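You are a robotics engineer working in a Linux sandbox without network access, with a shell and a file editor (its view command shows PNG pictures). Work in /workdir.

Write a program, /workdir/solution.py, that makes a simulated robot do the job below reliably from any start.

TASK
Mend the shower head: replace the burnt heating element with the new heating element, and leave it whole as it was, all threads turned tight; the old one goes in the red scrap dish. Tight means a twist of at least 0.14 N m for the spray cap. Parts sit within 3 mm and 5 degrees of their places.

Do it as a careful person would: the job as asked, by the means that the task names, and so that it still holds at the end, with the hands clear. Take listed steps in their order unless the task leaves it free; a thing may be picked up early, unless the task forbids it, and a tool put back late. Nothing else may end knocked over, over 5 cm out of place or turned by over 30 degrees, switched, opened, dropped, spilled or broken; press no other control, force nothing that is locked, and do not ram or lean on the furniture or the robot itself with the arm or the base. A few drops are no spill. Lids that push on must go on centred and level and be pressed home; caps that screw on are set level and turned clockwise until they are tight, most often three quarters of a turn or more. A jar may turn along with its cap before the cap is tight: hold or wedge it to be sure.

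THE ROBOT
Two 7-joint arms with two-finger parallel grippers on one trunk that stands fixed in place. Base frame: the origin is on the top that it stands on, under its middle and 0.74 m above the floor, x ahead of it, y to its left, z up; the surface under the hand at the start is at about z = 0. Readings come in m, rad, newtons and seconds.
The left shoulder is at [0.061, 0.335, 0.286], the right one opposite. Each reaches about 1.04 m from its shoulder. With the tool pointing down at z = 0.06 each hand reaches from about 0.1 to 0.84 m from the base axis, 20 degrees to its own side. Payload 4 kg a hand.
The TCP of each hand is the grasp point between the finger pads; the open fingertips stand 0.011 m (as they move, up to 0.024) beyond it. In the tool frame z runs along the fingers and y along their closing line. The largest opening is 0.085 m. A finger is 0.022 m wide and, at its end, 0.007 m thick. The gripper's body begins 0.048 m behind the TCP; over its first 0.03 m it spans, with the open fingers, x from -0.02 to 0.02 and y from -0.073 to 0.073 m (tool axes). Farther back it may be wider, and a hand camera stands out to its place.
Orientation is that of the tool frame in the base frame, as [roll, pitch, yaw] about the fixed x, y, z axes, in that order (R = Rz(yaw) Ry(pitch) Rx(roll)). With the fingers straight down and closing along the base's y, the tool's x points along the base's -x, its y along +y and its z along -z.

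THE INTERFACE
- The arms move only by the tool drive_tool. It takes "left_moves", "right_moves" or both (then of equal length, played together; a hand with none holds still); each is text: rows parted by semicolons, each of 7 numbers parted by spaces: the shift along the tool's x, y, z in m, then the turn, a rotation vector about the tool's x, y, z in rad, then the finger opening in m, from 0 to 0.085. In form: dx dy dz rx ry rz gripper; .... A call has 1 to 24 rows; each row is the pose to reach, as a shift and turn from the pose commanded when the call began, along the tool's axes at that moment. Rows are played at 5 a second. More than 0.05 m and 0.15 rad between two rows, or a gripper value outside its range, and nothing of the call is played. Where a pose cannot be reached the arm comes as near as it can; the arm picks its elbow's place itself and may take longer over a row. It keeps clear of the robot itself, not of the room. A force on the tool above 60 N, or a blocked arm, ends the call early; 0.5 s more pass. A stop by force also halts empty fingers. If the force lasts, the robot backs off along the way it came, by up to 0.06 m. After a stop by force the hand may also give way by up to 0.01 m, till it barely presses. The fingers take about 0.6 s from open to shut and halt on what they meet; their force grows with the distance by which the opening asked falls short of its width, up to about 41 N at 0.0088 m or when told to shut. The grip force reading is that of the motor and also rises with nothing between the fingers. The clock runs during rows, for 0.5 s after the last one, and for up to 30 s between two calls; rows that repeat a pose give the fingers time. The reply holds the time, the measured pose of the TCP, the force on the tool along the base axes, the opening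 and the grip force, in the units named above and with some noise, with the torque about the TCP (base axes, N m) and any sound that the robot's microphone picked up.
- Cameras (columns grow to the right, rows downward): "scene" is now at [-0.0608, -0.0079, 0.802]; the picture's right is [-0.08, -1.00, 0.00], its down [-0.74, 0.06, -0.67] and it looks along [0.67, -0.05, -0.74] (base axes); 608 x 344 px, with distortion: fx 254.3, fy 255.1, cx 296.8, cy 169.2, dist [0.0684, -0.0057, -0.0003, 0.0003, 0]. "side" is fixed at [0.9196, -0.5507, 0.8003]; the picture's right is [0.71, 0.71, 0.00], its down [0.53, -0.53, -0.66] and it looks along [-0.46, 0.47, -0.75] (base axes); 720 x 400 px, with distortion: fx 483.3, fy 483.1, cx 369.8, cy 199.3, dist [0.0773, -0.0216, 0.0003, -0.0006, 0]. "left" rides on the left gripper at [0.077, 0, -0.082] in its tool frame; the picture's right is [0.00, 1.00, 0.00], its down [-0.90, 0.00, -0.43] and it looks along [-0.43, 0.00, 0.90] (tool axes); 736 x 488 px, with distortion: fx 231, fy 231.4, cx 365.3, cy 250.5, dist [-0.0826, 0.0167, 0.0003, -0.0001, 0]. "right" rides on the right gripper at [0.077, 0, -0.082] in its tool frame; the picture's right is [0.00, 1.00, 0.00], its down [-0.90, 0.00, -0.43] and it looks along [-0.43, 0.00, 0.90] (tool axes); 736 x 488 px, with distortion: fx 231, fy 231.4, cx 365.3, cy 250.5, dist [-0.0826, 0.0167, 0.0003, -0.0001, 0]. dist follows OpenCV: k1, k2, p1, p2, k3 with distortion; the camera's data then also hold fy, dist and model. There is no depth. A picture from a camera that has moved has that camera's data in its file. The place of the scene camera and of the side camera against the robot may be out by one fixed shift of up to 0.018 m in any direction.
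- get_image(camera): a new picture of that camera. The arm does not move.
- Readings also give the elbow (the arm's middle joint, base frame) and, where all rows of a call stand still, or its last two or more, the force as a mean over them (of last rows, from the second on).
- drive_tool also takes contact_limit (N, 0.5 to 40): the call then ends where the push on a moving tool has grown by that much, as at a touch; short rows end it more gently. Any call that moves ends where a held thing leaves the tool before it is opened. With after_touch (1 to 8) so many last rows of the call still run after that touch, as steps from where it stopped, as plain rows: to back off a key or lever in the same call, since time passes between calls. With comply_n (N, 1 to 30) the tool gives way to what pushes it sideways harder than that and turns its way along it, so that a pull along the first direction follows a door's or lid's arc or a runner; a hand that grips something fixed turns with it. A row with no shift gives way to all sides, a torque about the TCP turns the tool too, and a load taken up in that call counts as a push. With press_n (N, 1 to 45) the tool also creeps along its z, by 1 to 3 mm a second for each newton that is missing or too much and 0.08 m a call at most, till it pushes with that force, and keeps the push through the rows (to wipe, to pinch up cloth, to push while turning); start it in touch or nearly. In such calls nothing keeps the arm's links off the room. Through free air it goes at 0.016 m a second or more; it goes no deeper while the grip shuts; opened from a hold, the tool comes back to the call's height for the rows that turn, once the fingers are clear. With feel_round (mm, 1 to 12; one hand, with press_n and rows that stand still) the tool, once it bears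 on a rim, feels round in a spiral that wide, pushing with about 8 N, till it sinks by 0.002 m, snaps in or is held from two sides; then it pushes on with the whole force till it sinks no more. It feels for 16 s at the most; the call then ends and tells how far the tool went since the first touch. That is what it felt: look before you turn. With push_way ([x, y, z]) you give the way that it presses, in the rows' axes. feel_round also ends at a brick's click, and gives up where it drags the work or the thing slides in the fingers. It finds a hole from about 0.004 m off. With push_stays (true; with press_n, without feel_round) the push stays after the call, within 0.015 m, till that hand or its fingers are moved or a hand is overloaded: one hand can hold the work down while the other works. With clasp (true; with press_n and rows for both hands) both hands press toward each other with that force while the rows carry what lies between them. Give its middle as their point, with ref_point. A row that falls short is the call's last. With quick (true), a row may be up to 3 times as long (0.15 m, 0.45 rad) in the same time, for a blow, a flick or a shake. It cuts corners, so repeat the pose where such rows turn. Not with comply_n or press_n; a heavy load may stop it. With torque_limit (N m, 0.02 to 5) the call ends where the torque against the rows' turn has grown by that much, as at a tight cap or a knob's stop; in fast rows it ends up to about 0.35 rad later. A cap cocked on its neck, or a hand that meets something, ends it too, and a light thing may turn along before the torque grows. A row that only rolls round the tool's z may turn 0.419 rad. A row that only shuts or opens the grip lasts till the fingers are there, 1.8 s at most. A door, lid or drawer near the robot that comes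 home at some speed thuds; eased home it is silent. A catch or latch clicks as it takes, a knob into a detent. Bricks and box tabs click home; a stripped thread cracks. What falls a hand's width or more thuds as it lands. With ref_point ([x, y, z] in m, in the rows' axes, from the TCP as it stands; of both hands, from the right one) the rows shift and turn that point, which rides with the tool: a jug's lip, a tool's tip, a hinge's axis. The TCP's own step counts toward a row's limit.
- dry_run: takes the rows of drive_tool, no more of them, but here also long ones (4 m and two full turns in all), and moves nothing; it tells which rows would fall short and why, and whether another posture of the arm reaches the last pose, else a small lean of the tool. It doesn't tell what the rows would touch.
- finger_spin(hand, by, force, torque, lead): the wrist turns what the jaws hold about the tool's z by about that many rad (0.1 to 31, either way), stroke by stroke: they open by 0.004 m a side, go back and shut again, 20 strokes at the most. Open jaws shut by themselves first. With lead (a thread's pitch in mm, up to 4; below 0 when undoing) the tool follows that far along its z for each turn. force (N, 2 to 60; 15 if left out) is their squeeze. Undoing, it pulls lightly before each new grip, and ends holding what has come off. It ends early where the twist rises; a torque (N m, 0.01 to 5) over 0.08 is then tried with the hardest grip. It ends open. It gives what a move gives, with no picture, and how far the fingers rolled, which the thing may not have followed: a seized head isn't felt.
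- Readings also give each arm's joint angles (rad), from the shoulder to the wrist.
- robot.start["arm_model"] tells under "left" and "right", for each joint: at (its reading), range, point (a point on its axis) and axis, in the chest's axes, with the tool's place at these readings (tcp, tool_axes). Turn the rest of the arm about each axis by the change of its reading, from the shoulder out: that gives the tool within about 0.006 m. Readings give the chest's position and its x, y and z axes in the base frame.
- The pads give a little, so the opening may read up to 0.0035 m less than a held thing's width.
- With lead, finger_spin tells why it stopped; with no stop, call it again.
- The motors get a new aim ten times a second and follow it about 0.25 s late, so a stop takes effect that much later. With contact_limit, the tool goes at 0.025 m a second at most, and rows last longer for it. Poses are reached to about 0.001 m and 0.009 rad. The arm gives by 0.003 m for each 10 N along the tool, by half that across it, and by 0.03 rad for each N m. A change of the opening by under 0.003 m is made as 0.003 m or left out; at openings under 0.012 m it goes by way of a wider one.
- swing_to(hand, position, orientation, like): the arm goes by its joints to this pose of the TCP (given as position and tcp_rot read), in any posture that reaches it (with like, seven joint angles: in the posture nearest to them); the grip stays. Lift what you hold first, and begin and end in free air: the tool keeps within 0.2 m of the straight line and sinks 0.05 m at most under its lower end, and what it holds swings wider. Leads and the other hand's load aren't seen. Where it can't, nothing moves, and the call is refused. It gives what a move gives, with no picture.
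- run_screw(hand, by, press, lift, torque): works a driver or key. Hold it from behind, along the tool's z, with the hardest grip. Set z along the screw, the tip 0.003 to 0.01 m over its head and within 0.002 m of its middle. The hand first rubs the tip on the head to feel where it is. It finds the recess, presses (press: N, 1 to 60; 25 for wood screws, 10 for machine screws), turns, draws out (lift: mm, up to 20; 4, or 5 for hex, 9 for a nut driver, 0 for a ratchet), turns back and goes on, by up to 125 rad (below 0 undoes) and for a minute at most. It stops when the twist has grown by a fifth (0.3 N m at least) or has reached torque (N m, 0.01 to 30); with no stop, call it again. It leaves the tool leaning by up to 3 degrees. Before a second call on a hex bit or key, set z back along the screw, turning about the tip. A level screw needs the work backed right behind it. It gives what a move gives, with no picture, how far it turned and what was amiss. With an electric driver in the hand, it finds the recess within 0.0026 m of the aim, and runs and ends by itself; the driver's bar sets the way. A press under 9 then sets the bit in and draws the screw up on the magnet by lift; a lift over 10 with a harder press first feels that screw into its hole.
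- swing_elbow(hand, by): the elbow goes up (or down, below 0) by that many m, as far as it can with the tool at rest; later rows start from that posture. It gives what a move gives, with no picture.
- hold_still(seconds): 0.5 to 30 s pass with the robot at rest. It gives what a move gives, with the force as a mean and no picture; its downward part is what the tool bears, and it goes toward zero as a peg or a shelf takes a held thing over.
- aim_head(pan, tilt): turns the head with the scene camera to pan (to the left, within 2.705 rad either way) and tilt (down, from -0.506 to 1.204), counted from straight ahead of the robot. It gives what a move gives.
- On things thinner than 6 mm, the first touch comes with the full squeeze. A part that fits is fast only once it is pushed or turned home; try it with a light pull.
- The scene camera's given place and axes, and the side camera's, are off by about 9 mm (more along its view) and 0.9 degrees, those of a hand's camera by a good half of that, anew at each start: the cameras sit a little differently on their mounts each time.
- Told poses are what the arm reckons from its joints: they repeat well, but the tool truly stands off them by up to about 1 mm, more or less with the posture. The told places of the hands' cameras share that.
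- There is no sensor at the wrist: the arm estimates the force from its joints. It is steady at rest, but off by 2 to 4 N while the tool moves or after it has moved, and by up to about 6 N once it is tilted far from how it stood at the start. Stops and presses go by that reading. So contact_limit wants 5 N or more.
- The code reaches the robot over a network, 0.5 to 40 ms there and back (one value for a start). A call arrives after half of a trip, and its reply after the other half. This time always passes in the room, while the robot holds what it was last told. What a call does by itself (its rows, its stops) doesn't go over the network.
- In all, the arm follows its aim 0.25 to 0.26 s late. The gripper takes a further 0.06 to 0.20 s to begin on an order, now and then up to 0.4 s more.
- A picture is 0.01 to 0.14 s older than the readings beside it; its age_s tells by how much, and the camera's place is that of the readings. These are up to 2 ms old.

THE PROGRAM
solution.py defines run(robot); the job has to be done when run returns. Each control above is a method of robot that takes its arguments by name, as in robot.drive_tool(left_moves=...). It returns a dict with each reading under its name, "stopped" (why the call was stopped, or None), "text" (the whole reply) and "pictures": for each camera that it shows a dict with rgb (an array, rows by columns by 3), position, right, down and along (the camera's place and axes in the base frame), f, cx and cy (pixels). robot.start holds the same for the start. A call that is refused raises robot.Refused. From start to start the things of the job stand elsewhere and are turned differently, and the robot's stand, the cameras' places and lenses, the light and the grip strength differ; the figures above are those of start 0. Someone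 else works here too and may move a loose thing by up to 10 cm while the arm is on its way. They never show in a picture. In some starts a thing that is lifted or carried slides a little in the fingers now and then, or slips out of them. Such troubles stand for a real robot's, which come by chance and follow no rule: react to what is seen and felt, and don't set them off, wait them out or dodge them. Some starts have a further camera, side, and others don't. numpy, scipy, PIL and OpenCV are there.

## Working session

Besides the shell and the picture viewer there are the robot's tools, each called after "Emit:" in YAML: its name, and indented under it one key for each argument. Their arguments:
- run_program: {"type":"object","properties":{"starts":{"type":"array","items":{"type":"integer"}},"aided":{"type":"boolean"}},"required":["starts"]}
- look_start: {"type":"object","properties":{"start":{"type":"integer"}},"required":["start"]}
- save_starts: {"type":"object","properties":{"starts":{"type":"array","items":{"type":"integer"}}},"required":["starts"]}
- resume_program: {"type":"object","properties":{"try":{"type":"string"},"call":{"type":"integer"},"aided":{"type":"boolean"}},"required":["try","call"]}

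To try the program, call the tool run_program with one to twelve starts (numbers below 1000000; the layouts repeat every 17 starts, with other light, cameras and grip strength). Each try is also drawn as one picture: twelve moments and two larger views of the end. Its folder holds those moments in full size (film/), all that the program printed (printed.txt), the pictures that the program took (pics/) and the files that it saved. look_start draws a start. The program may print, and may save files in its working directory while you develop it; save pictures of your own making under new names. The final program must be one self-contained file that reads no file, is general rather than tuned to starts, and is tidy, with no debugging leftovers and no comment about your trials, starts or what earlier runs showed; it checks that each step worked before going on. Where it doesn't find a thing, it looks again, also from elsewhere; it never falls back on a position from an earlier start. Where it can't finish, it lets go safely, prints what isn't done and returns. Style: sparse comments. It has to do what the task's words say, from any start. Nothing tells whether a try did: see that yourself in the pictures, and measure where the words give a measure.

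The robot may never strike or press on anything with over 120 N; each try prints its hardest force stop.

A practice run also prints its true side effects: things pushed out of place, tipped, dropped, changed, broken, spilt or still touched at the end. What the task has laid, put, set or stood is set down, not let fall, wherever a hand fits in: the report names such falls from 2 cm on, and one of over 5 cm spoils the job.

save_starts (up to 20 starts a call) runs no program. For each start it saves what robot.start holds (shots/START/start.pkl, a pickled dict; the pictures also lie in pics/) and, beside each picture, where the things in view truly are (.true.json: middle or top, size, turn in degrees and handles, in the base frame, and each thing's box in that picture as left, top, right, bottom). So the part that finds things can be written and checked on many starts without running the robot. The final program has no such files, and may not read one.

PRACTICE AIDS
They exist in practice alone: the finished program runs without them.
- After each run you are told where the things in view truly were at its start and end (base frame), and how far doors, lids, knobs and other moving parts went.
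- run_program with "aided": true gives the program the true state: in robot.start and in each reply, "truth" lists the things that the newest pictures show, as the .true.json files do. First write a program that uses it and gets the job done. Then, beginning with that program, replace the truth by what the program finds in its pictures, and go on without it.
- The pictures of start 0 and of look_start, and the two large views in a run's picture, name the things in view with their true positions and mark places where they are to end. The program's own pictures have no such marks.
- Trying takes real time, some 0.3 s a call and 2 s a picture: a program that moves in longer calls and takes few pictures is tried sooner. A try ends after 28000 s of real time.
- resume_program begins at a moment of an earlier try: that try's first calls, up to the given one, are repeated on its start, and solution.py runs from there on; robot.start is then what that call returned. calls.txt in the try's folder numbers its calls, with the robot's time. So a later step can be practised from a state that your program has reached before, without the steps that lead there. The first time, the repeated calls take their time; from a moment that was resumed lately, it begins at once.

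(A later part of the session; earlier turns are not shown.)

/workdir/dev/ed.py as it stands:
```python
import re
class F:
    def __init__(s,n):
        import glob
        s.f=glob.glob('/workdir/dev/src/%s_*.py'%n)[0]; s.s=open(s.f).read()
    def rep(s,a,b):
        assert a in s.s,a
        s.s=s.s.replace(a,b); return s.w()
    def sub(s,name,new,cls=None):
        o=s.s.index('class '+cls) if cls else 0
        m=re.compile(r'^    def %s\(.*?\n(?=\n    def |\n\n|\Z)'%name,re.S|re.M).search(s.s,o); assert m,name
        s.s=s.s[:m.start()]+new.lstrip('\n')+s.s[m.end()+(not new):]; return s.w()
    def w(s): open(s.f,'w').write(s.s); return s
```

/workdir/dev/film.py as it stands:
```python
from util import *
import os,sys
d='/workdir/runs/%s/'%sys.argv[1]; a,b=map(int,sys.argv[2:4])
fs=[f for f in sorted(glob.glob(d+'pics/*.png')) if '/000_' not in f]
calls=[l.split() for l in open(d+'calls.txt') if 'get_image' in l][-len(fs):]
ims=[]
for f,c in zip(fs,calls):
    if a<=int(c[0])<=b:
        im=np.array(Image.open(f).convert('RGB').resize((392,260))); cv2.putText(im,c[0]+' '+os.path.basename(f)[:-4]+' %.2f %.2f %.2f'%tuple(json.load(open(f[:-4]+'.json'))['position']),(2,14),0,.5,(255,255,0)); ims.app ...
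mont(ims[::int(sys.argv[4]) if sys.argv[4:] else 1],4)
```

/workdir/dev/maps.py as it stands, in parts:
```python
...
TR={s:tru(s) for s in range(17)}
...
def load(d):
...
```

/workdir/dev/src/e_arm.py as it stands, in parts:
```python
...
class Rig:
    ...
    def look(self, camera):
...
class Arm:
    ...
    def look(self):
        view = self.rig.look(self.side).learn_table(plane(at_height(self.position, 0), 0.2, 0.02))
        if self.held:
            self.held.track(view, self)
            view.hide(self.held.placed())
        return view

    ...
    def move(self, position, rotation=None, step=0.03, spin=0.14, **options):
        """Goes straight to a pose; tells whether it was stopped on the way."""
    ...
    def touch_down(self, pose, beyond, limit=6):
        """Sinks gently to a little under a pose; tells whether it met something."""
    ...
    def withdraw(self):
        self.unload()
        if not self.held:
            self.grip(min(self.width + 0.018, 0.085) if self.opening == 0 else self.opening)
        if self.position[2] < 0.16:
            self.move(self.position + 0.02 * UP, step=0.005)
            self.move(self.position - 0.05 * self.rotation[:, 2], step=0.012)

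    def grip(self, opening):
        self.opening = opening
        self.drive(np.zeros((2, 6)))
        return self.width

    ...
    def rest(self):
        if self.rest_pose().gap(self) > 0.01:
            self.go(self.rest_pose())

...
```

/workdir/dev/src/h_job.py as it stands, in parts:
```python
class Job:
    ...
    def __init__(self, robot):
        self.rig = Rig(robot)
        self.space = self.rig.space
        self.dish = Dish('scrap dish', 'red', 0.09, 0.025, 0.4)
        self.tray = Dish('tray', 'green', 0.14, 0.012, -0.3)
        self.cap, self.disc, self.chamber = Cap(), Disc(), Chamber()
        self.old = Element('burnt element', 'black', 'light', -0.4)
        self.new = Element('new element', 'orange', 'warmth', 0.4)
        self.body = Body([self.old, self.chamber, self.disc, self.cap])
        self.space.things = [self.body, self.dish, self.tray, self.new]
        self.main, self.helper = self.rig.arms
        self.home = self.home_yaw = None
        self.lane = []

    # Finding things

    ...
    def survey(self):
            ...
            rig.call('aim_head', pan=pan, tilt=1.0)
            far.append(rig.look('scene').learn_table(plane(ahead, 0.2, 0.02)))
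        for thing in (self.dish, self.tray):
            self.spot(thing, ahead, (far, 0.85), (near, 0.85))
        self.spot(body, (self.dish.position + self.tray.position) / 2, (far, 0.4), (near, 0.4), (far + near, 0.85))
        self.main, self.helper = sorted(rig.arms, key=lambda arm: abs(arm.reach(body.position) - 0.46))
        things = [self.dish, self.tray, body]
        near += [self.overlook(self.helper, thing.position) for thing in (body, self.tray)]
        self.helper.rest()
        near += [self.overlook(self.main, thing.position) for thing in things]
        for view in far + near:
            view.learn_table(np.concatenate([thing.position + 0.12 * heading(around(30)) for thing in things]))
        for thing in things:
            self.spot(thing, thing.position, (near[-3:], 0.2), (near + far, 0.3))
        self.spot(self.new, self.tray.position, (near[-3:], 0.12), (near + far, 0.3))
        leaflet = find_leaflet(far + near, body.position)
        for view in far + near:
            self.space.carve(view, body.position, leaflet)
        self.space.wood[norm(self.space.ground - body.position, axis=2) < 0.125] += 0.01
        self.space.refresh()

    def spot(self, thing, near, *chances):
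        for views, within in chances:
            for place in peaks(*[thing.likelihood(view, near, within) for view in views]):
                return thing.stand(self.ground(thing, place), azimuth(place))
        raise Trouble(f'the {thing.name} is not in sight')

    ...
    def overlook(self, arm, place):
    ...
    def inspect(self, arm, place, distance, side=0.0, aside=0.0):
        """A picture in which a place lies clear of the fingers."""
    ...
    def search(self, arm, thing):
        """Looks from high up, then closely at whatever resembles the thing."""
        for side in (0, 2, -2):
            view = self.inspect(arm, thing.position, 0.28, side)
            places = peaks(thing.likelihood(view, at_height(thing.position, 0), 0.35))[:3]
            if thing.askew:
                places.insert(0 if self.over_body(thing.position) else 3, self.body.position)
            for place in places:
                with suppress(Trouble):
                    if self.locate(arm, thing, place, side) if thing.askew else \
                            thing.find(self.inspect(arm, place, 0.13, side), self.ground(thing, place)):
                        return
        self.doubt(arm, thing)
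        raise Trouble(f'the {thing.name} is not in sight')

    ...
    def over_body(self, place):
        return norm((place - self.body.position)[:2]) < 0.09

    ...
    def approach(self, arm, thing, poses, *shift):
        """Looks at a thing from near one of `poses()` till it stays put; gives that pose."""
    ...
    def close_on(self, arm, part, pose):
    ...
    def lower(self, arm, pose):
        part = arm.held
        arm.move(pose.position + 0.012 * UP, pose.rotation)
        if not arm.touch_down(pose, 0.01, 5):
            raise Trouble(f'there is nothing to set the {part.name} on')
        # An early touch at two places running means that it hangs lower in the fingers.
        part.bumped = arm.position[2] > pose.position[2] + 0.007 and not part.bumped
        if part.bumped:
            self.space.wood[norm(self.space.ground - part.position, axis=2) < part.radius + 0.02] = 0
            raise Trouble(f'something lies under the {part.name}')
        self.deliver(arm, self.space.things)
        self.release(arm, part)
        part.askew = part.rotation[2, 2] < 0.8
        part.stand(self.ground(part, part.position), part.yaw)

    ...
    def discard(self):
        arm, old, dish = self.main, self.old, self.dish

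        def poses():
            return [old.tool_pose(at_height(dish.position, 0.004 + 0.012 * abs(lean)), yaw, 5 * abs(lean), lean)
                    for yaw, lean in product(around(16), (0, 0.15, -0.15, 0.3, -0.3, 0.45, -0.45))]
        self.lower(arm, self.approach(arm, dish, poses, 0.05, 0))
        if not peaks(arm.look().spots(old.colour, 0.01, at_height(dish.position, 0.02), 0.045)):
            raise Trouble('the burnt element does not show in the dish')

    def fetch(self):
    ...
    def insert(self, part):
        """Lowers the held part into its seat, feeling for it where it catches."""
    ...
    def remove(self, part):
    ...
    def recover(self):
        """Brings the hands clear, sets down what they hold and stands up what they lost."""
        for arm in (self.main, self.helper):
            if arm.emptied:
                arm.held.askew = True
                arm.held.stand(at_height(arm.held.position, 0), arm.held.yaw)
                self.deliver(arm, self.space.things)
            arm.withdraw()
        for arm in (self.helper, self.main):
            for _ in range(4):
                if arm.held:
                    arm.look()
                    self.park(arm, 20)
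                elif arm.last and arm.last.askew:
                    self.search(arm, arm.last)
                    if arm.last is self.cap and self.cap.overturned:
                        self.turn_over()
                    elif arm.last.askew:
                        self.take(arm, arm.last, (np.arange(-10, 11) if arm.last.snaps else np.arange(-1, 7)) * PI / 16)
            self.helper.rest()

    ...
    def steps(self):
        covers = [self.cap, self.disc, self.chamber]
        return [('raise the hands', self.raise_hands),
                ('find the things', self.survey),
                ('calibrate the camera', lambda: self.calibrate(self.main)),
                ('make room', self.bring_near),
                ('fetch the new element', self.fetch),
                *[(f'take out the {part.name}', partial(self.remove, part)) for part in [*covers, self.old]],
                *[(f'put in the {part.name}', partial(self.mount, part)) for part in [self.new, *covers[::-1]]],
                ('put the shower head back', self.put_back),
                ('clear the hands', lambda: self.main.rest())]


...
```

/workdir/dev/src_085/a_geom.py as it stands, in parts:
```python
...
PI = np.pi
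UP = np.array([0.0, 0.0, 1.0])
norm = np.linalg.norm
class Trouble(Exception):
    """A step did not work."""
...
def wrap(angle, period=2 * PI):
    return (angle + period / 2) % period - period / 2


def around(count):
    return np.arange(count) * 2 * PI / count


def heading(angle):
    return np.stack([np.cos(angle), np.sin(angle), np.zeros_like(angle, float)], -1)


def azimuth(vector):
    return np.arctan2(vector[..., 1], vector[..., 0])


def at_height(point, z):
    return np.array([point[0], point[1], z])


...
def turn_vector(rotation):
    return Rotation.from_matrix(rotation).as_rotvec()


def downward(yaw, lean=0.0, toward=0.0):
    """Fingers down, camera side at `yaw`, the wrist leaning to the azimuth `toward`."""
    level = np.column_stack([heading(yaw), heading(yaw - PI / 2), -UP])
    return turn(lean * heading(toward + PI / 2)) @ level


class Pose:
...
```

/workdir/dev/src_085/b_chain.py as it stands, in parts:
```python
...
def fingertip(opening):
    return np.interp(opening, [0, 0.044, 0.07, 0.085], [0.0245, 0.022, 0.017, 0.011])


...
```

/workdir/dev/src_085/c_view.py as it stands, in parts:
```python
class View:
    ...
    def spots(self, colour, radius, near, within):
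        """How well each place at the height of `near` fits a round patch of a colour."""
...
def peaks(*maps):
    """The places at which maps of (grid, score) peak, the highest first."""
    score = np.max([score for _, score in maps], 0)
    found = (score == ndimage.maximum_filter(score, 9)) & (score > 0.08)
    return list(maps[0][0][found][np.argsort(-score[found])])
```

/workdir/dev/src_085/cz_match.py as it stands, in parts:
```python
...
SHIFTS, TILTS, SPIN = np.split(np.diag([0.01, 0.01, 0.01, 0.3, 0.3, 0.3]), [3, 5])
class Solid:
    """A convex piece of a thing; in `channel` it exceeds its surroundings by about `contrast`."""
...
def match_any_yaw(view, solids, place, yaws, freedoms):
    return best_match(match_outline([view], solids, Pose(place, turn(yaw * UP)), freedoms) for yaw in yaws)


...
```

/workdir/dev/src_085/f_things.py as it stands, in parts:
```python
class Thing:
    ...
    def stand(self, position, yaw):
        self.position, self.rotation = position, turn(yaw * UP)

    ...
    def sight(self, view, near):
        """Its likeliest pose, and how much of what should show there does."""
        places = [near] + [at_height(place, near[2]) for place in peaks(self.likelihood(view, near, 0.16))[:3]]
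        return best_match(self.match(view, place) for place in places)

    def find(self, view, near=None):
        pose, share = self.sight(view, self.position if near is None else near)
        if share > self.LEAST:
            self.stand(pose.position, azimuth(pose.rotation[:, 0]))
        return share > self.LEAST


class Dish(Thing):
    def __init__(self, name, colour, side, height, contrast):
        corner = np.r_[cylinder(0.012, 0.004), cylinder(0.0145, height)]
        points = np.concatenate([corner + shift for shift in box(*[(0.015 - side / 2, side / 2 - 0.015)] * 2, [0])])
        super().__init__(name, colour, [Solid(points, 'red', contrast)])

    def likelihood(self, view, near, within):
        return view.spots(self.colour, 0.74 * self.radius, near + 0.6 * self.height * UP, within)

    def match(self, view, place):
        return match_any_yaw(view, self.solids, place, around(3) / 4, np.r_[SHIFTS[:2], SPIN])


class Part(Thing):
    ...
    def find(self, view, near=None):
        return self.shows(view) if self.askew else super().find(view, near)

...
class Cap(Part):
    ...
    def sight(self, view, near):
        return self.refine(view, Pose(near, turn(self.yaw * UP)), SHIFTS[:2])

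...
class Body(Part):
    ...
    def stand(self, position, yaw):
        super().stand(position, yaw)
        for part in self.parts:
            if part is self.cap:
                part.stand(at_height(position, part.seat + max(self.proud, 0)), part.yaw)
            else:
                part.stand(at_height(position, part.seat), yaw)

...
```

```bash
cd /workdir/dev
cat mk.sh dbg.py aid.py; python - <<'E'
from ed import *
f=F('f')
f.rep("""        super().__init__(name, colour, [Solid(points, 'red', contrast)])
""","""        super().__init__(name, colour, [Solid(points, 'red', contrast)])
        self.wall = side / 2 - 0.002
        self.home = None  # its pose before a falling part pushed it aside
""")
f.rep("""        return match_any_yaw(view, self.solids, place, around(3) / 4, np.r_[SHIFTS[:2], SPIN])
""",'''        return match_any_yaw(view, self.solids, place, self.yaw + wrap(around(3)) / 4, np.r_[SHIFTS[:2], SPIN])

    def strayed(self, pose):
        return norm(self.position - pose.position) > 0.03 or norm(turn_vector(self.rotation @ pose.rotation.T)) > 0.35

    def grasps(self):
        middle = at_height(self.position, self.height / 2 + 0.001 + fingertip(0))
        return [Pose(middle + self.wall * heading(side), downward(side + roll))
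                for side, roll in product(self.yaw + around(4), (-PI / 2, PI / 2))]

    def span(self, rotation):
        return 0.002
''')
f=F('h')
f.rep("""        self.lane = []
""","""        self.lane = []
        self.fallen = False
""")
f.rep("""        self.spot(self.new, self.tray.position""","""        for dish in (self.dish, self.tray):
            any(dish.find(view) for view in near[-3:])
        self.spot(self.new, self.tray.position""")
f.rep("""            if thing.askew:
                places.insert(""","""            if thing.askew:
                places = [place for place in places if thing is self.body or not self.over_body(place)]
                places.insert(""")
f.rep("""        arm.move(pose.position + 0.012 * UP, pose.rotation)
        if not arm.touch_down(pose, 0.01, 5):""","""        arm.move(pose.position + 0.032 * UP, pose.rotation)
        if not arm.touch_down(pose, 0.03, 5):""")
f.rep("""        if not peaks(arm.look().spots(old.colour, 0.01, at_height(dish.position, 0.02), 0.045)):
            raise Trouble('the burnt element does not show in the dish')
""",'''        if not self.discarded(arm.look()):
            raise Trouble('the burnt element does not show in the dish')

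    def discarded(self, view):
        return bool(peaks(view.spots(self.old.colour, 0.01, at_height(self.dish.position, 0.02), 0.045)))

    def check_dishes(self):
        for dish in (self.dish, self.tray):
            before = Pose(dish.position, dish.rotation)
            views = (self.overlook(self.main, thing.position) for thing in (dish, self.body))
            if any(dish.find(view) for view in views) and dish.strayed(before):
                dish.home = dish.home or before

    def drag_back(self, dish):
        arm, home = self.main, dish.home
        arm.grip(0.02)
        self.close_on(arm, dish, self.approach(arm, dish, dish.grasps, 0.05, 0.04))
        arm.move(home.position + home.rotation @ ((arm.position - dish.position) @ dish.rotation),
                 home.rotation @ dish.grasp.rotation.T, step=0.005, spin=0.05, contact_limit=15)
        arm.withdraw()
        if not dish.find(self.inspect(arm, home.position, 0.13), home.position) or dish.strayed(home):
            raise Trouble(f'the {dish.name} is not back in its place')

    def tidy(self):
        """Undoes what a falling part did to the dishes."""
        for dish in (self.dish, self.tray):
            if dish.home and dish.strayed(dish.home):
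                self.drag_back(dish)
        if self.fallen and not self.discarded(self.inspect(self.main, self.dish.position, 0.13)):
            self.remove(self.old)
''')
f.rep("""                arm.held.askew = True
""","""                self.fallen = arm.held.askew = True
""")
f.rep("""            self.helper.rest()

    def attempt""","""            self.helper.rest()
        if self.fallen:
            self.check_dishes()

    def attempt""")
f.rep("""                ('clear the hands'""","""                ('tidy up', self.tidy),
                ('clear the hands'""")
E
cat > m16.py <<'E'
from maps import *
from multiprocessing import Pool
def one(d):
    s,V,places,P=load(d); T=TR[s%17]; o=[]
    for v in V: v.spheres=(np.zeros((0,3)),np.zeros(0))
    for D,p,yaw in ((Dish('d','red',.09,.025,.4),places[0],T['shower scrap']['yaw']),(Dish('t','green',.14,.012,-.3),places[1],T['new heating element']['yaw'])):
        r=[]
        for v in V[-3:]:
            D.stand(p+[.008,.008,0],azimuth(p)); pose,sh=D.sight(v,D.position)
            r.append('%.2f/%d/%d'%(sh,1000*norm(pose.position-p),np.degrees(wrap(azimuth(pose.rotation[:,0])-np.radians(yaw),PI/2))))
        o.append(' '.join(r))
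    return s%17,s,o
if __name__=='__main__':
    with Pool(2) as p:
        for r in sorted(p.map(one,[d for r in ('078','082','085') for d in sorted(glob.glob(f'/workdir/runs/{r}_*'))])): print(*r)
E
python m16.py
```

```text
#!/bin/bash
# mk.sh [aid] [extra python line]
cd /workdir/dev
if [ "$1" = aid ]; then cat src/*.py dbg.py aid.py > ../solution.py; else cat src/*.py dbg.py > ../solution.py; fi
echo "$2" >> ../solution.py
python -c "import py_compile;py_compile.compile('../solution.py',doraise=True)"


# ---- development harness ----
import pickle as _pk, time as _tm, traceback as _tb, gzip as _gz
np.set_printoptions(precision=4, suppress=True, linewidth=200)
_LOG = []
_NOTES = []
_call = Rig.call
_T = [_tm.process_time()]
_BASE = [0]
def _who():
    return [f.name for f in _tb.extract_stack()[:-2] if 'solution' in f.filename and f.name not in ('run', 'attempt', 'drive', '<module>', '<lambda>') and f.name[0] != '_']
def _note(*a):
    _NOTES.append((len(_LOG), *a))
def _logged(self, control, **a):
    cpu = _tm.process_time() - _T[0]
    try:
        r = _call(self, control, **a)
    except Refusal as e:
        print('REFUSED', control, str(e)[:100]); raise
    _T[0] = _tm.process_time()
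    who = _who()
    e = dict(self.reading); e.update(control=control, args=a, who=who, cpu=cpu, pictures=r.get('pictures'), mounts=[x.mount.copy() for x in self.arms])
    e.pop('arm_model', None)
    _LOG.append(e)
    for l in r['text'].split('\n'):
        if l and control != 'get_image' and not l.startswith(('left_', 'right_', 'chest', 'head pan', 'time_s')) and not any(w in l for w in _QUIET):
            print('   >', len(_LOG), '/'.join(who[-3:]), l[:140])
    return r
_QUIET = ['joints allow', 'changed by as much', 'heard: pop', 'heard: snap', 'tool went since', 'sank and bears', 'stops so far']
Rig.call = _logged
class _P(_pk.Pickler):
    def persistent_id(s, o):
        if isinstance(o, type) and globals().get(o.__name__) is o and o.__module__ == Job.__module__: return o.__name__
        if o is s.job.rig.robot: return 'robot'
        if o is s.job.space.grid or o is s.job.space.field: return 'big'
        if isinstance(o, dict) and ('rgb' in o): return 'big'
class _U(_pk.Unpickler):
    def persistent_load(s, n): return s.robot if n == 'robot' else None if n == 'big' else globals()[n]
def _load(robot, t, k):
    u = _U(_gz.open('/workdir/runs/%s/cp%d.pkl' % (t, k))); u.robot = robot; job = u.load()
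    job.space.grid = Space().grid; job.space.refresh()
    return job
_attempt = Job.attempt
_STEPS = []
_SAVE = True
_DONE = [0]
def _checkpoint(self, step):
    if _SAVE:
        with _gz.open('cp%d.pkl' % _DONE[0], 'wb', 1) as f:
            p = _P(f); p.job = self; p.dump(self)
    _STEPS.append((_DONE[0], len(_LOG) + _BASE[0]))
    if _DONE[0] == _STOP: raise SystemExit
    _DONE[0] += 1
    return _attempt(self, step)
Job.attempt = _checkpoint
def _tinit(self, *a):
    Exception.__init__(self, *a)
    if type(self) is Trouble: print('  T@%d' % len(_LOG), '/'.join(_who()[-5:]))
Trouble.__init__ = _tinit
def _spy(cls, name, what):
    f = getattr(cls, name)
    def _g(self, *a, **k):
        r = f(self, *a, **k); _note(name, getattr(self, 'name', ''), *what(self, r)); return r
    setattr(cls, name, _g)
for _c in (Thing, Cap, Body): _spy(_c, 'sight', lambda s, r: (r[0].position, azimuth(r[0].rotation[:, 0]), r[1], getattr(s, 'proud', 0)))
_spy(Part, 'refine', lambda s, r: (r[1],))
_spy(Part, 'track', lambda s, r: (s.grasp.position, s.grasp.rotation[0, 2], ''))
_RESUME = _STOP = _STAGE = None
_run = run
def run(robot):
    try:
        if _RESUME:
            job = _load(robot, *_RESUME); job.rig.reading.update(robot.start); _DONE[0] = _RESUME[1]
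            _BASE[0] = dict(eval(open('/workdir/runs/%s/steps.txt' % _RESUME[0]).read()))[_RESUME[1]]
            if _STAGE: _STAGE(job)
            for name, step in job.steps()[_RESUME[1]:]:
                if job.attempt(step): print('GAVE UP', name); job.let_go(); break
        else: _run(robot)
    except SystemExit: pass
    except Exception as e:
        print('FAIL', repr(e), '/'.join('%s:%d' % (f.name, f.lineno) for f in _tb.extract_tb(e.__traceback__)[4:]))
    finally:
        _pk.dump((dict(robot.start), _LOG), open('log.pkl', 'wb')); _pk.dump(_NOTES, open('notes.pkl', 'wb'))
        open('steps.txt', 'w').write(str(_STEPS))
        print('cpu %.0f' % sum(e['cpu'] for e in _LOG))

for _c in (Part, Cap): _spy(_c, 'locate', lambda s, r: (r[0].position, r[0].rotation, r[1], print('  locate', len(_LOG), s.name, r[0].position, r[0].rotation[:, 2], round(float(r[1]), 2))))

def _lost(name):
    def _f(job):
        part, arm = getattr(job, name), job.main
        if part in job.body.parts: job.body.parts.remove(part); job.space.things.append(part)
        part.askew = True; part.stand(at_height(arm.position, 0), part.yaw); arm.last = part; arm.opening = 0
        _attempt(job, job.recover)
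    return _f

def _lay(*names, tilt=PI / 2):
    def _f(job):
        for name in names:
            part, arm = getattr(job, name), job.main
            job.take(arm, part, [0.8, -0.8])
            job.set_down(arm, [(place + part.radius * UP, part.yaw + a, cost, lean) for (place, cost), a, lean in
                               product(job.free_places(part, (0.3, 0.6), 0.04), around(6), (tilt, -tilt))])
            print('laid', len(_LOG), part.position, part.rotation[:, 2])
            part.askew = True; part.stand(at_height(part.position + [0.04, 0.03, 0], 0), part.yaw)
            _attempt(job, job.recover)
            print('recovered', len(_LOG), part.position, part.askew)
    return _f
Thing.askew=Part.bumped=False;Arm.last=None;Arm.narrowest=0;Cap.inside=Cap().inside

def _old(job):

    arm, part = job.main, job.disc
    for place in (job.dish.position + job.dish.rotation @ [-0.06, 0, 0.025], job.body.position + job.body.rotation @ [0, 0.03, 0.065]):
        job.take(arm, part)
        job.set_down(arm, [(place, a, 0) for a in around(12)]) if False else None
        pose = arm.choose([part.tool_pose(place, a) for a in around(12)], touch=job.contacts(part))
        arm.go(pose.raised(0.04)); job.lower(arm, pose)
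        part.askew = True
        _attempt(job, job.recover); print('recovered', len(_LOG), part.position, part.askew)
def _body(job):
    job.body.askew = True; job.main.last = job.body; job.body.stand(job.body.position + [0.03, 0.02, 0], job.body.yaw + 0.5)
    _attempt(job, job.recover); print('recovered', len(_LOG), job.body.position, job.body.yaw, job.body.askew)

def _steep(job):
    arm, cap, body = job.main, job.cap, job.body
    job.take(arm, cap, [0.98])
    poses = []
    for a, lean in product(around(16), (0.98, -0.98)):
        axis = cap.tool_pose(np.zeros(3), a, 0, lean).rotation @ cap.grasp.rotation[:, 2]
        if abs(wrap(azimuth(axis) - body.yaw, PI)) > 0.9:
            p = cap.tool_pose(body.position + 0.052 * heading(azimuth(axis)) + 0.05 * UP, a, 0, lean)
            p.cost = 5 * (1 + p.rotation[2, 2]); poses.append(p)
    pose = arm.choose(poses, [(0,), (0.06,)], touch=job.contacts(cap))
    arm.go(pose.raised(0.06)); job.lower(arm, pose)
    print('leant', len(_LOG), cap.position, cap.askew)
    _attempt(job, job.recover)
    print('recovered', len(_LOG), cap.position, cap.askew)


def _find(self, view, thing):
    names = {'shower head': 'shower body', 'scrap dish': 'red scrap dish', 'spray cap': 'spray cap', 'baffle disc': 'baffle', 'heating chamber': 'chamber', 'burnt element': 'burnt', 'new element': 'new heating'}
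    if thing in self.body.parts: thing = self.body
    for e in _LOG[::-1]:
        for t in e.get('truth', []):
            if thing is self.dish and t['name'] == 'shower scrap':
                thing.stand(at_height(t['top'], 0), 0); return
            if names[thing.name] in t['name']:
                y = np.radians(t['yaw']); p = at_height(t['centre'], t['foot_top_z'][0])
                if thing is self.body: p = p + 0.0227 * heading(y)
                thing.stand(p, y); return
    print('no truth', thing.name)
Job.find = _find
0 272 ['0.62/3/0 0.00/11/-29 0.34/9/-5', '0.54/2/0 0.47/7/0 0.53/6/0']
1 273 ['0.58/10/0 0.00/11/-34 0.57/11/0', '0.57/7/0 0.56/10/0 0.53/7/0']
2 240 ['0.60/9/0 0.00/11/21 0.00/11/21', '0.60/5/0 0.61/7/0 0.59/6/0']
2 274 ['0.55/8/0 0.00/11/21 0.39/6/-3', '0.58/10/0 0.58/4/0 0.57/6/0']
3 241 ['0.55/4/0 0.00/11/25 0.45/1/0', '0.53/6/-1 0.53/2/0 0.52/2/0']
3 258 ['0.62/4/0 0.00/11/25 0.53/4/0', '0.55/6/0 0.56/3/0 0.54/5/0']
3 275 ['0.52/6/0 0.00/11/25 0.50/12/0', '0.53/1/0 0.47/6/0 0.50/6/0']
4 242 ['0.62/3/0 0.00/11/-34 0.51/1/0', '0.60/9/0 0.60/2/0 0.58/4/0']
4 276 ['0.54/4/0 0.00/11/-34 0.48/4/0', '0.54/11/0 0.54/4/0 0.54/5/0']
5 260 ['0.56/13/0 0.00/11/22 0.51/11/0', '0.52/17/0 0.54/9/0 0.51/10/0']
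5 277 ['0.55/4/0 0.00/11/22 0.59/8/0', '0.55/3/0 0.55/4/0 0.51/4/0']
6 244 ['0.57/4/0 0.00/11/-16 0.49/3/0', '0.55/5/0 0.56/5/0 0.54/6/0']
6 261 ['0.62/6/-1 0.00/11/-16 0.53/7/0', '0.58/6/0 0.59/6/0 0.60/4/0']
6 278 ['0.59/9/0 0.00/11/-16 0.48/10/0', '0.60/7/0 0.59/7/0 0.59/7/0']
7 228 ['0.48/1/0 0.00/11/16 0.14/6/12', '0.53/5/-1 0.52/1/0 0.53/1/0']
7 262 ['0.49/12/1 0.00/11/16 0.44/15/2', '0.51/12/0 0.51/10/0 0.51/9/0']
7 279 ['0.55/8/0 0.46/5/0 0.49/6/2', '0.56/11/0 0.57/6/0 0.56/7/0']
8 229 ['0.57/7/0 0.00/11/-28 0.46/8/0', '0.59/10/0 0.59/6/0 0.58/6/0']
8 263 ['0.56/4/0 0.00/11/-28 0.50/6/0', '0.58/6/0 0.57/7/0 0.57/8/0']
8 280 ['0.55/8/0 0.00/11/-28 0.61/7/0', '0.57/14/0 0.57/7/0 0.55/10/0']
9 230 ['0.51/3/0 0.00/11/-28 0.00/11/-28', '0.51/6/1 0.51/3/0 0.52/2/0']
9 264 ['0.61/1/0 0.00/11/-28 0.44/2/0', '0.59/5/0 0.58/1/0 0.58/2/0']
9 281 ['0.46/3/0 0.00/11/-28 0.00/11/-28', '0.43/13/0 0.46/4/0 0.46/5/0']
10 231 ['0.62/11/0 0.00/11/19 0.61/13/0', '0.59/11/-1 0.60/10/-1 0.60/11/0']
10 265 ['0.64/9/0 0.00/11/19 0.62/10/0', '0.61/6/0 0.61/5/-1 0.60/9/0']
11 232 ['0.60/9/0 0.00/11/-5 0.29/10/-9', '0.59/7/1 0.60/10/0 0.56/10/0']
11 266 ['0.53/8/-1 0.00/11/-5 0.45/10/0', '0.57/9/0 0.55/9/0 0.56/9/0']
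12 233 ['0.60/8/0 0.00/11/-26 0.52/8/1', '0.55/12/0 0.57/6/0 0.55/9/0']
12 267 ['0.43/12/0 0.00/11/-26 0.08/11/11', '0.49/16/0 0.51/13/0 0.51/15/0']
12 284 ['0.64/4/0 0.00/11/-26 0.00/8/-9', '0.57/8/0 0.55/1/0 0.57/1/0']
13 268 ['0.56/6/0 0.00/11/40 0.55/6/0', '0.14/12/9 0.56/7/0 0.52/7/0']
14 269 ['0.48/9/-2 0.00/11/28 0.52/11/0', '0.00/11/-35 0.49/9/0 0.48/3/0']
14 286 ['0.53/2/-2 0.00/11/28 0.59/1/0', '0.00/11/-35 0.58/2/0 0.56/3/0']
15 270 ['0.53/8/-1 0.00/11/29 0.46/5/-1', '0.57/11/0 0.57/6/0 0.57/6/0']
16 237 ['0.42/1/2 0.00/11/-43 0.48/6/1', '0.47/9/0 0.47/4/0 0.48/5/0']
16 271 ['0.40/1/2 0.00/11/-43 0.48/3/0', '0.45/8/0 0.47/3/0 0.44/4/0']
```

```bash
cd /workdir/dev && ls && wc -l src/* && cat final.sh mk.sh && cat dbg.py
```

```text
aid.py
audit.py
base.py
cal.py
dbg.py
draw.py
e1.py
e10.py
e2.py
e3.py
e4.py
e5.py
e6.py
e7.py
e8.py
e9.py
ed.py
ends.py
events.py
film.py
final.sh
forces.py
g1.txt
g2.txt
geo.py
h7.py
ih.py
lg.py
m10.py
m11.py
m12.py
m13.py
m14.py
m15.py
m16.py
m4.py
m5.py
m6.py
m7.py
m8.py
m9.py
maps.py
maps2.py
maps3.py
mk.sh
model.py
off.py
pulls.py
s1.py
seen.py
shares.py
smoke.py
solution_053.py
solution_064.py
solution_074.py
solution_078.py
solution_082.py
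solution_085.py
src
src_028
src_033
src_034
src_038
src_048
src_050
src_051
src_053
src_057
src_062
src_074
src_078
src_082
src_085
swings.npy
t1.py
t10.py
t11.py
t12.py
t13.py
t14.py
t15.py
t16.py
t17.py
t18.py
t19.py
t2.py
t20.py
t21.py
t22.py
t23.py
t24.py
t25.py
t26.py
t27.py
t28.py
t29.py
t3.py
t30.py
t31.py
t32.py
t33.py
t34.py
t35.py
t36.py
t37.py
t38.py
t39.py
t4.py
t40.py
t41.py
t42.py
t43.py
t44.py
t45.py
t46.py
t47.py
t48.py
t49.py
t5.py
t50.py
t51.py
t52.py
t53.py
t54.py
t55.py
t56.py
t6.py
t7.py
t8.py
t9.py
unused.py
util.py
vt.py
wrap.py
x.py
   80 src/a_geom.py
  115 src/b_chain.py
  140 src/c_view.py
  145 src/cz_match.py
   99 src/d_space.py
  338 src/e_arm.py
  342 src/f_things.py
  690 src/h_job.py
 1949 total
#!/bin/bash
cd /workdir/dev && cat src/*.py > ../solution.py && python -c "import py_compile;py_compile.compile('../solution.py',doraise=True)" && wc -l ../solution.py
#!/bin/bash
# mk.sh [aid] [extra python line]
cd /workdir/dev
if [ "$1" = aid ]; then cat src/*.py dbg.py aid.py > ../solution.py; else cat src/*.py dbg.py > ../solution.py; fi
echo "$2" >> ../solution.py
python -c "import py_compile;py_compile.compile('../solution.py',doraise=True)"


# ---- development harness ----
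import pickle as _pk, time as _tm, traceback as _tb, gzip as _gz
np.set_printoptions(precision=4, suppress=True, linewidth=200)
_LOG = []
_NOTES = []
_call = Rig.call
_T = [_tm.process_time()]
_BASE = [0]
def _who():
    return [f.name for f in _tb.extract_stack()[:-2] if 'solution' in f.filename and f.name not in ('run', 'attempt', 'drive', '<module>', '<lambda>') and f.name[0] != '_']
def _note(*a):
    _NOTES.append((len(_LOG), *a))
def _logged(self, control, **a):
    cpu = _tm.process_time() - _T[0]
    try:
        r = _call(self, control, **a)
    except Refusal as e:
        print('REFUSED', control, str(e)[:100]); raise
    _T[0] = _tm.process_time()
    who = _who()
    e = dict(self.reading); e.update(control=control, args=a, who=who, cpu=cpu, pictures=r.get('pictures'), mounts=[x.mount.copy() for x in self.arms])
    e.pop('arm_model', None)
    _LOG.append(e)
    for l in r['text'].split('\n'):
        if l and control != 'get_image' and not l.startswith(('left_', 'right_', 'chest', 'head pan', 'time_s')) and not any(w in l for w in _QUIET):
            print('   >', len(_LOG), '/'.join(who[-3:]), l[:140])
    return r
_QUIET = ['joints allow', 'changed by as much', 'heard: pop', 'heard: snap', 'tool went since', 'sank and bears', 'stops so far']
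Rig.call = _logged
class _P(_pk.Pickler):
    def persistent_id(s, o):
        if isinstance(o, type) and globals().get(o.__name__) is o and o.__module__ == Job.__module__: return o.__name__
        if o is s.job.rig.robot: return 'robot'
        if o is s.job.space.grid or o is s.job.space.field: return 'big'
        if isinstance(o, dict) and ('rgb' in o): return 'big'
class _U(_pk.Unpickler):
    def persistent_load(s, n): return s.robot if n == 'robot' else None if n == 'big' else globals()[n]
def _load(robot, t, k):
    u = _U(_gz.open('/workdir/runs/%s/cp%d.pkl' % (t, k))); u.robot = robot; job = u.load()
    job.space.grid = Space().grid; job.space.refresh()
    return job
_attempt = Job.attempt
_STEPS = []
_SAVE = True
_DONE = [0]
def _checkpoint(self, step):
    if _SAVE:
        with _gz.open('cp%d.pkl' % _DONE[0], 'wb', 1) as f:
            p = _P(f); p.job = self; p.dump(self)
    _STEPS.append((_DONE[0], len(_LOG) + _BASE[0]))
    if _DONE[0] == _STOP: raise SystemExit
    _DONE[0] += 1
    return _attempt(self, step)
Job.attempt = _checkpoint
def _tinit(self, *a):
    Exception.__init__(self, *a)
    if type(self) is Trouble: print('  T@%d' % len(_LOG), '/'.join(_who()[-5:]))
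Trouble.__init__ = _tinit
def _spy(cls, name, what):
    f = getattr(cls, name)
    def _g(self, *a, **k):
        r = f(self, *a, **k); _note(name, getattr(self, 'name', ''), *what(self, r)); return r
    setattr(cls, name, _g)
for _c in (Thing, Cap, Body): _spy(_c, 'sight', lambda s, r: (r[0].position, azimuth(r[0].rotation[:, 0]), r[1], getattr(s, 'proud', 0)))
_spy(Part, 'refine', lambda s, r: (r[1],))
_spy(Part, 'track', lambda s, r: (s.grasp.position, s.grasp.rotation[0, 2], ''))
_RESUME = _STOP = _STAGE = None
_run = run
def run(robot):
    try:
        if _RESUME:
            job = _load(robot, *_RESUME); job.rig.reading.update(robot.start); _DONE[0] = _RESUME[1]
            _BASE[0] = dict(eval(open('/workdir/runs/%s/steps.txt' % _RESUME[0]).read()))[_RESUME[1]]
            if _STAGE: _STAGE(job)
            for name, step in job.steps()[_RESUME[1]:]:
                if job.attempt(step): print('GAVE UP', name); job.let_go(); break
        else: _run(robot)
    except SystemExit: pass
    except Exception as e:
        print('FAIL', repr(e), '/'.join('%s:%d' % (f.name, f.lineno) for f in _tb.extract_tb(e.__traceback__)[4:]))
    finally:
        _pk.dump((dict(robot.start), _LOG), open('log.pkl', 'wb')); _pk.dump(_NOTES, open('notes.pkl', 'wb'))
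        open('steps.txt', 'w').write(str(_STEPS))
        print('cpu %.0f' % sum(e['cpu'] for e in _LOG))

for _c in (Part, Cap): _spy(_c, 'locate', lambda s, r: (r[0].position, r[0].rotation, r[1], print('  locate', len(_LOG), s.name, r[0].position, r[0].rotation[:, 2], round(float(r[1]), 2))))

def _lost(name):
    def _f(job):
        part, arm = getattr(job, name), job.main
        if part in job.body.parts: job.body.parts.remove(part); job.space.things.append(part)
        part.askew = True; part.stand(at_height(arm.position, 0), part.yaw); arm.last = part; arm.opening = 0
        _attempt(job, job.recover)
    return _f

def _lay(*names, tilt=PI / 2):
    def _f(job):
        for name in names:
            part, arm = getattr(job, name), job.main
            job.take(arm, part, [0.8, -0.8])
            job.set_down(arm, [(place + part.radius * UP, part.yaw + a, cost, lean) for (place, cost), a, lean in
                               product(job.free_places(part, (0.3, 0.6), 0.04), around(6), (tilt, -tilt))])
            print('laid', len(_LOG), part.position, part.rotation[:, 2])
            part.askew = True; part.stand(at_height(part.position + [0.04, 0.03, 0], 0), part.yaw)
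            _attempt(job, job.recover)
            print('recovered', len(_LOG), part.position, part.askew)
    return _f
Thing.askew=Part.bumped=False;Arm.last=None;Arm.narrowest=0;Cap.inside=Cap().inside

def _old(job):

    arm, part = job.main, job.disc
    for place in (job.dish.position + job.dish.rotation @ [-0.06, 0, 0.025], job.body.position + job.body.rotation @ [0, 0.03, 0.065]):
        job.take(arm, part)
        job.set_down(arm, [(place, a, 0) for a in around(12)]) if False else None
        pose = arm.choose([part.tool_pose(place, a) for a in around(12)], touch=job.contacts(part))
        arm.go(pose.raised(0.04)); job.lower(arm, pose)
        part.askew = True
        _attempt(job, job.recover); print('recovered', len(_LOG), part.position, part.askew)
def _body(job):
    job.body.askew = True; job.main.last = job.body; job.body.stand(job.body.position + [0.03, 0.02, 0], job.body.yaw + 0.5)
    _attempt(job, job.recover); print('recovered', len(_LOG), job.body.position, job.body.yaw, job.body.askew)

def _steep(job):
    arm, cap, body = job.main, job.cap, job.body
    job.take(arm, cap, [0.98])
    poses = []
    for a, lean in product(around(16), (0.98, -0.98)):
        axis = cap.tool_pose(np.zeros(3), a, 0, lean).rotation @ cap.grasp.rotation[:, 2]
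        if abs(wrap(azimuth(axis) - body.yaw, PI)) > 0.9:
            p = cap.tool_pose(body.position + 0.052 * heading(azimuth(axis)) + 0.05 * UP, a, 0, lean)
            p.cost = 5 * (1 + p.rotation[2, 2]); poses.append(p)
    pose = arm.choose(poses, [(0,), (0.06,)], touch=job.contacts(cap))
    arm.go(pose.raised(0.06)); job.lower(arm, pose)
    print('leant', len(_LOG), cap.position, cap.askew)
    _attempt(job, job.recover)
    print('recovered', len(_LOG), cap.position, cap.askew)
```

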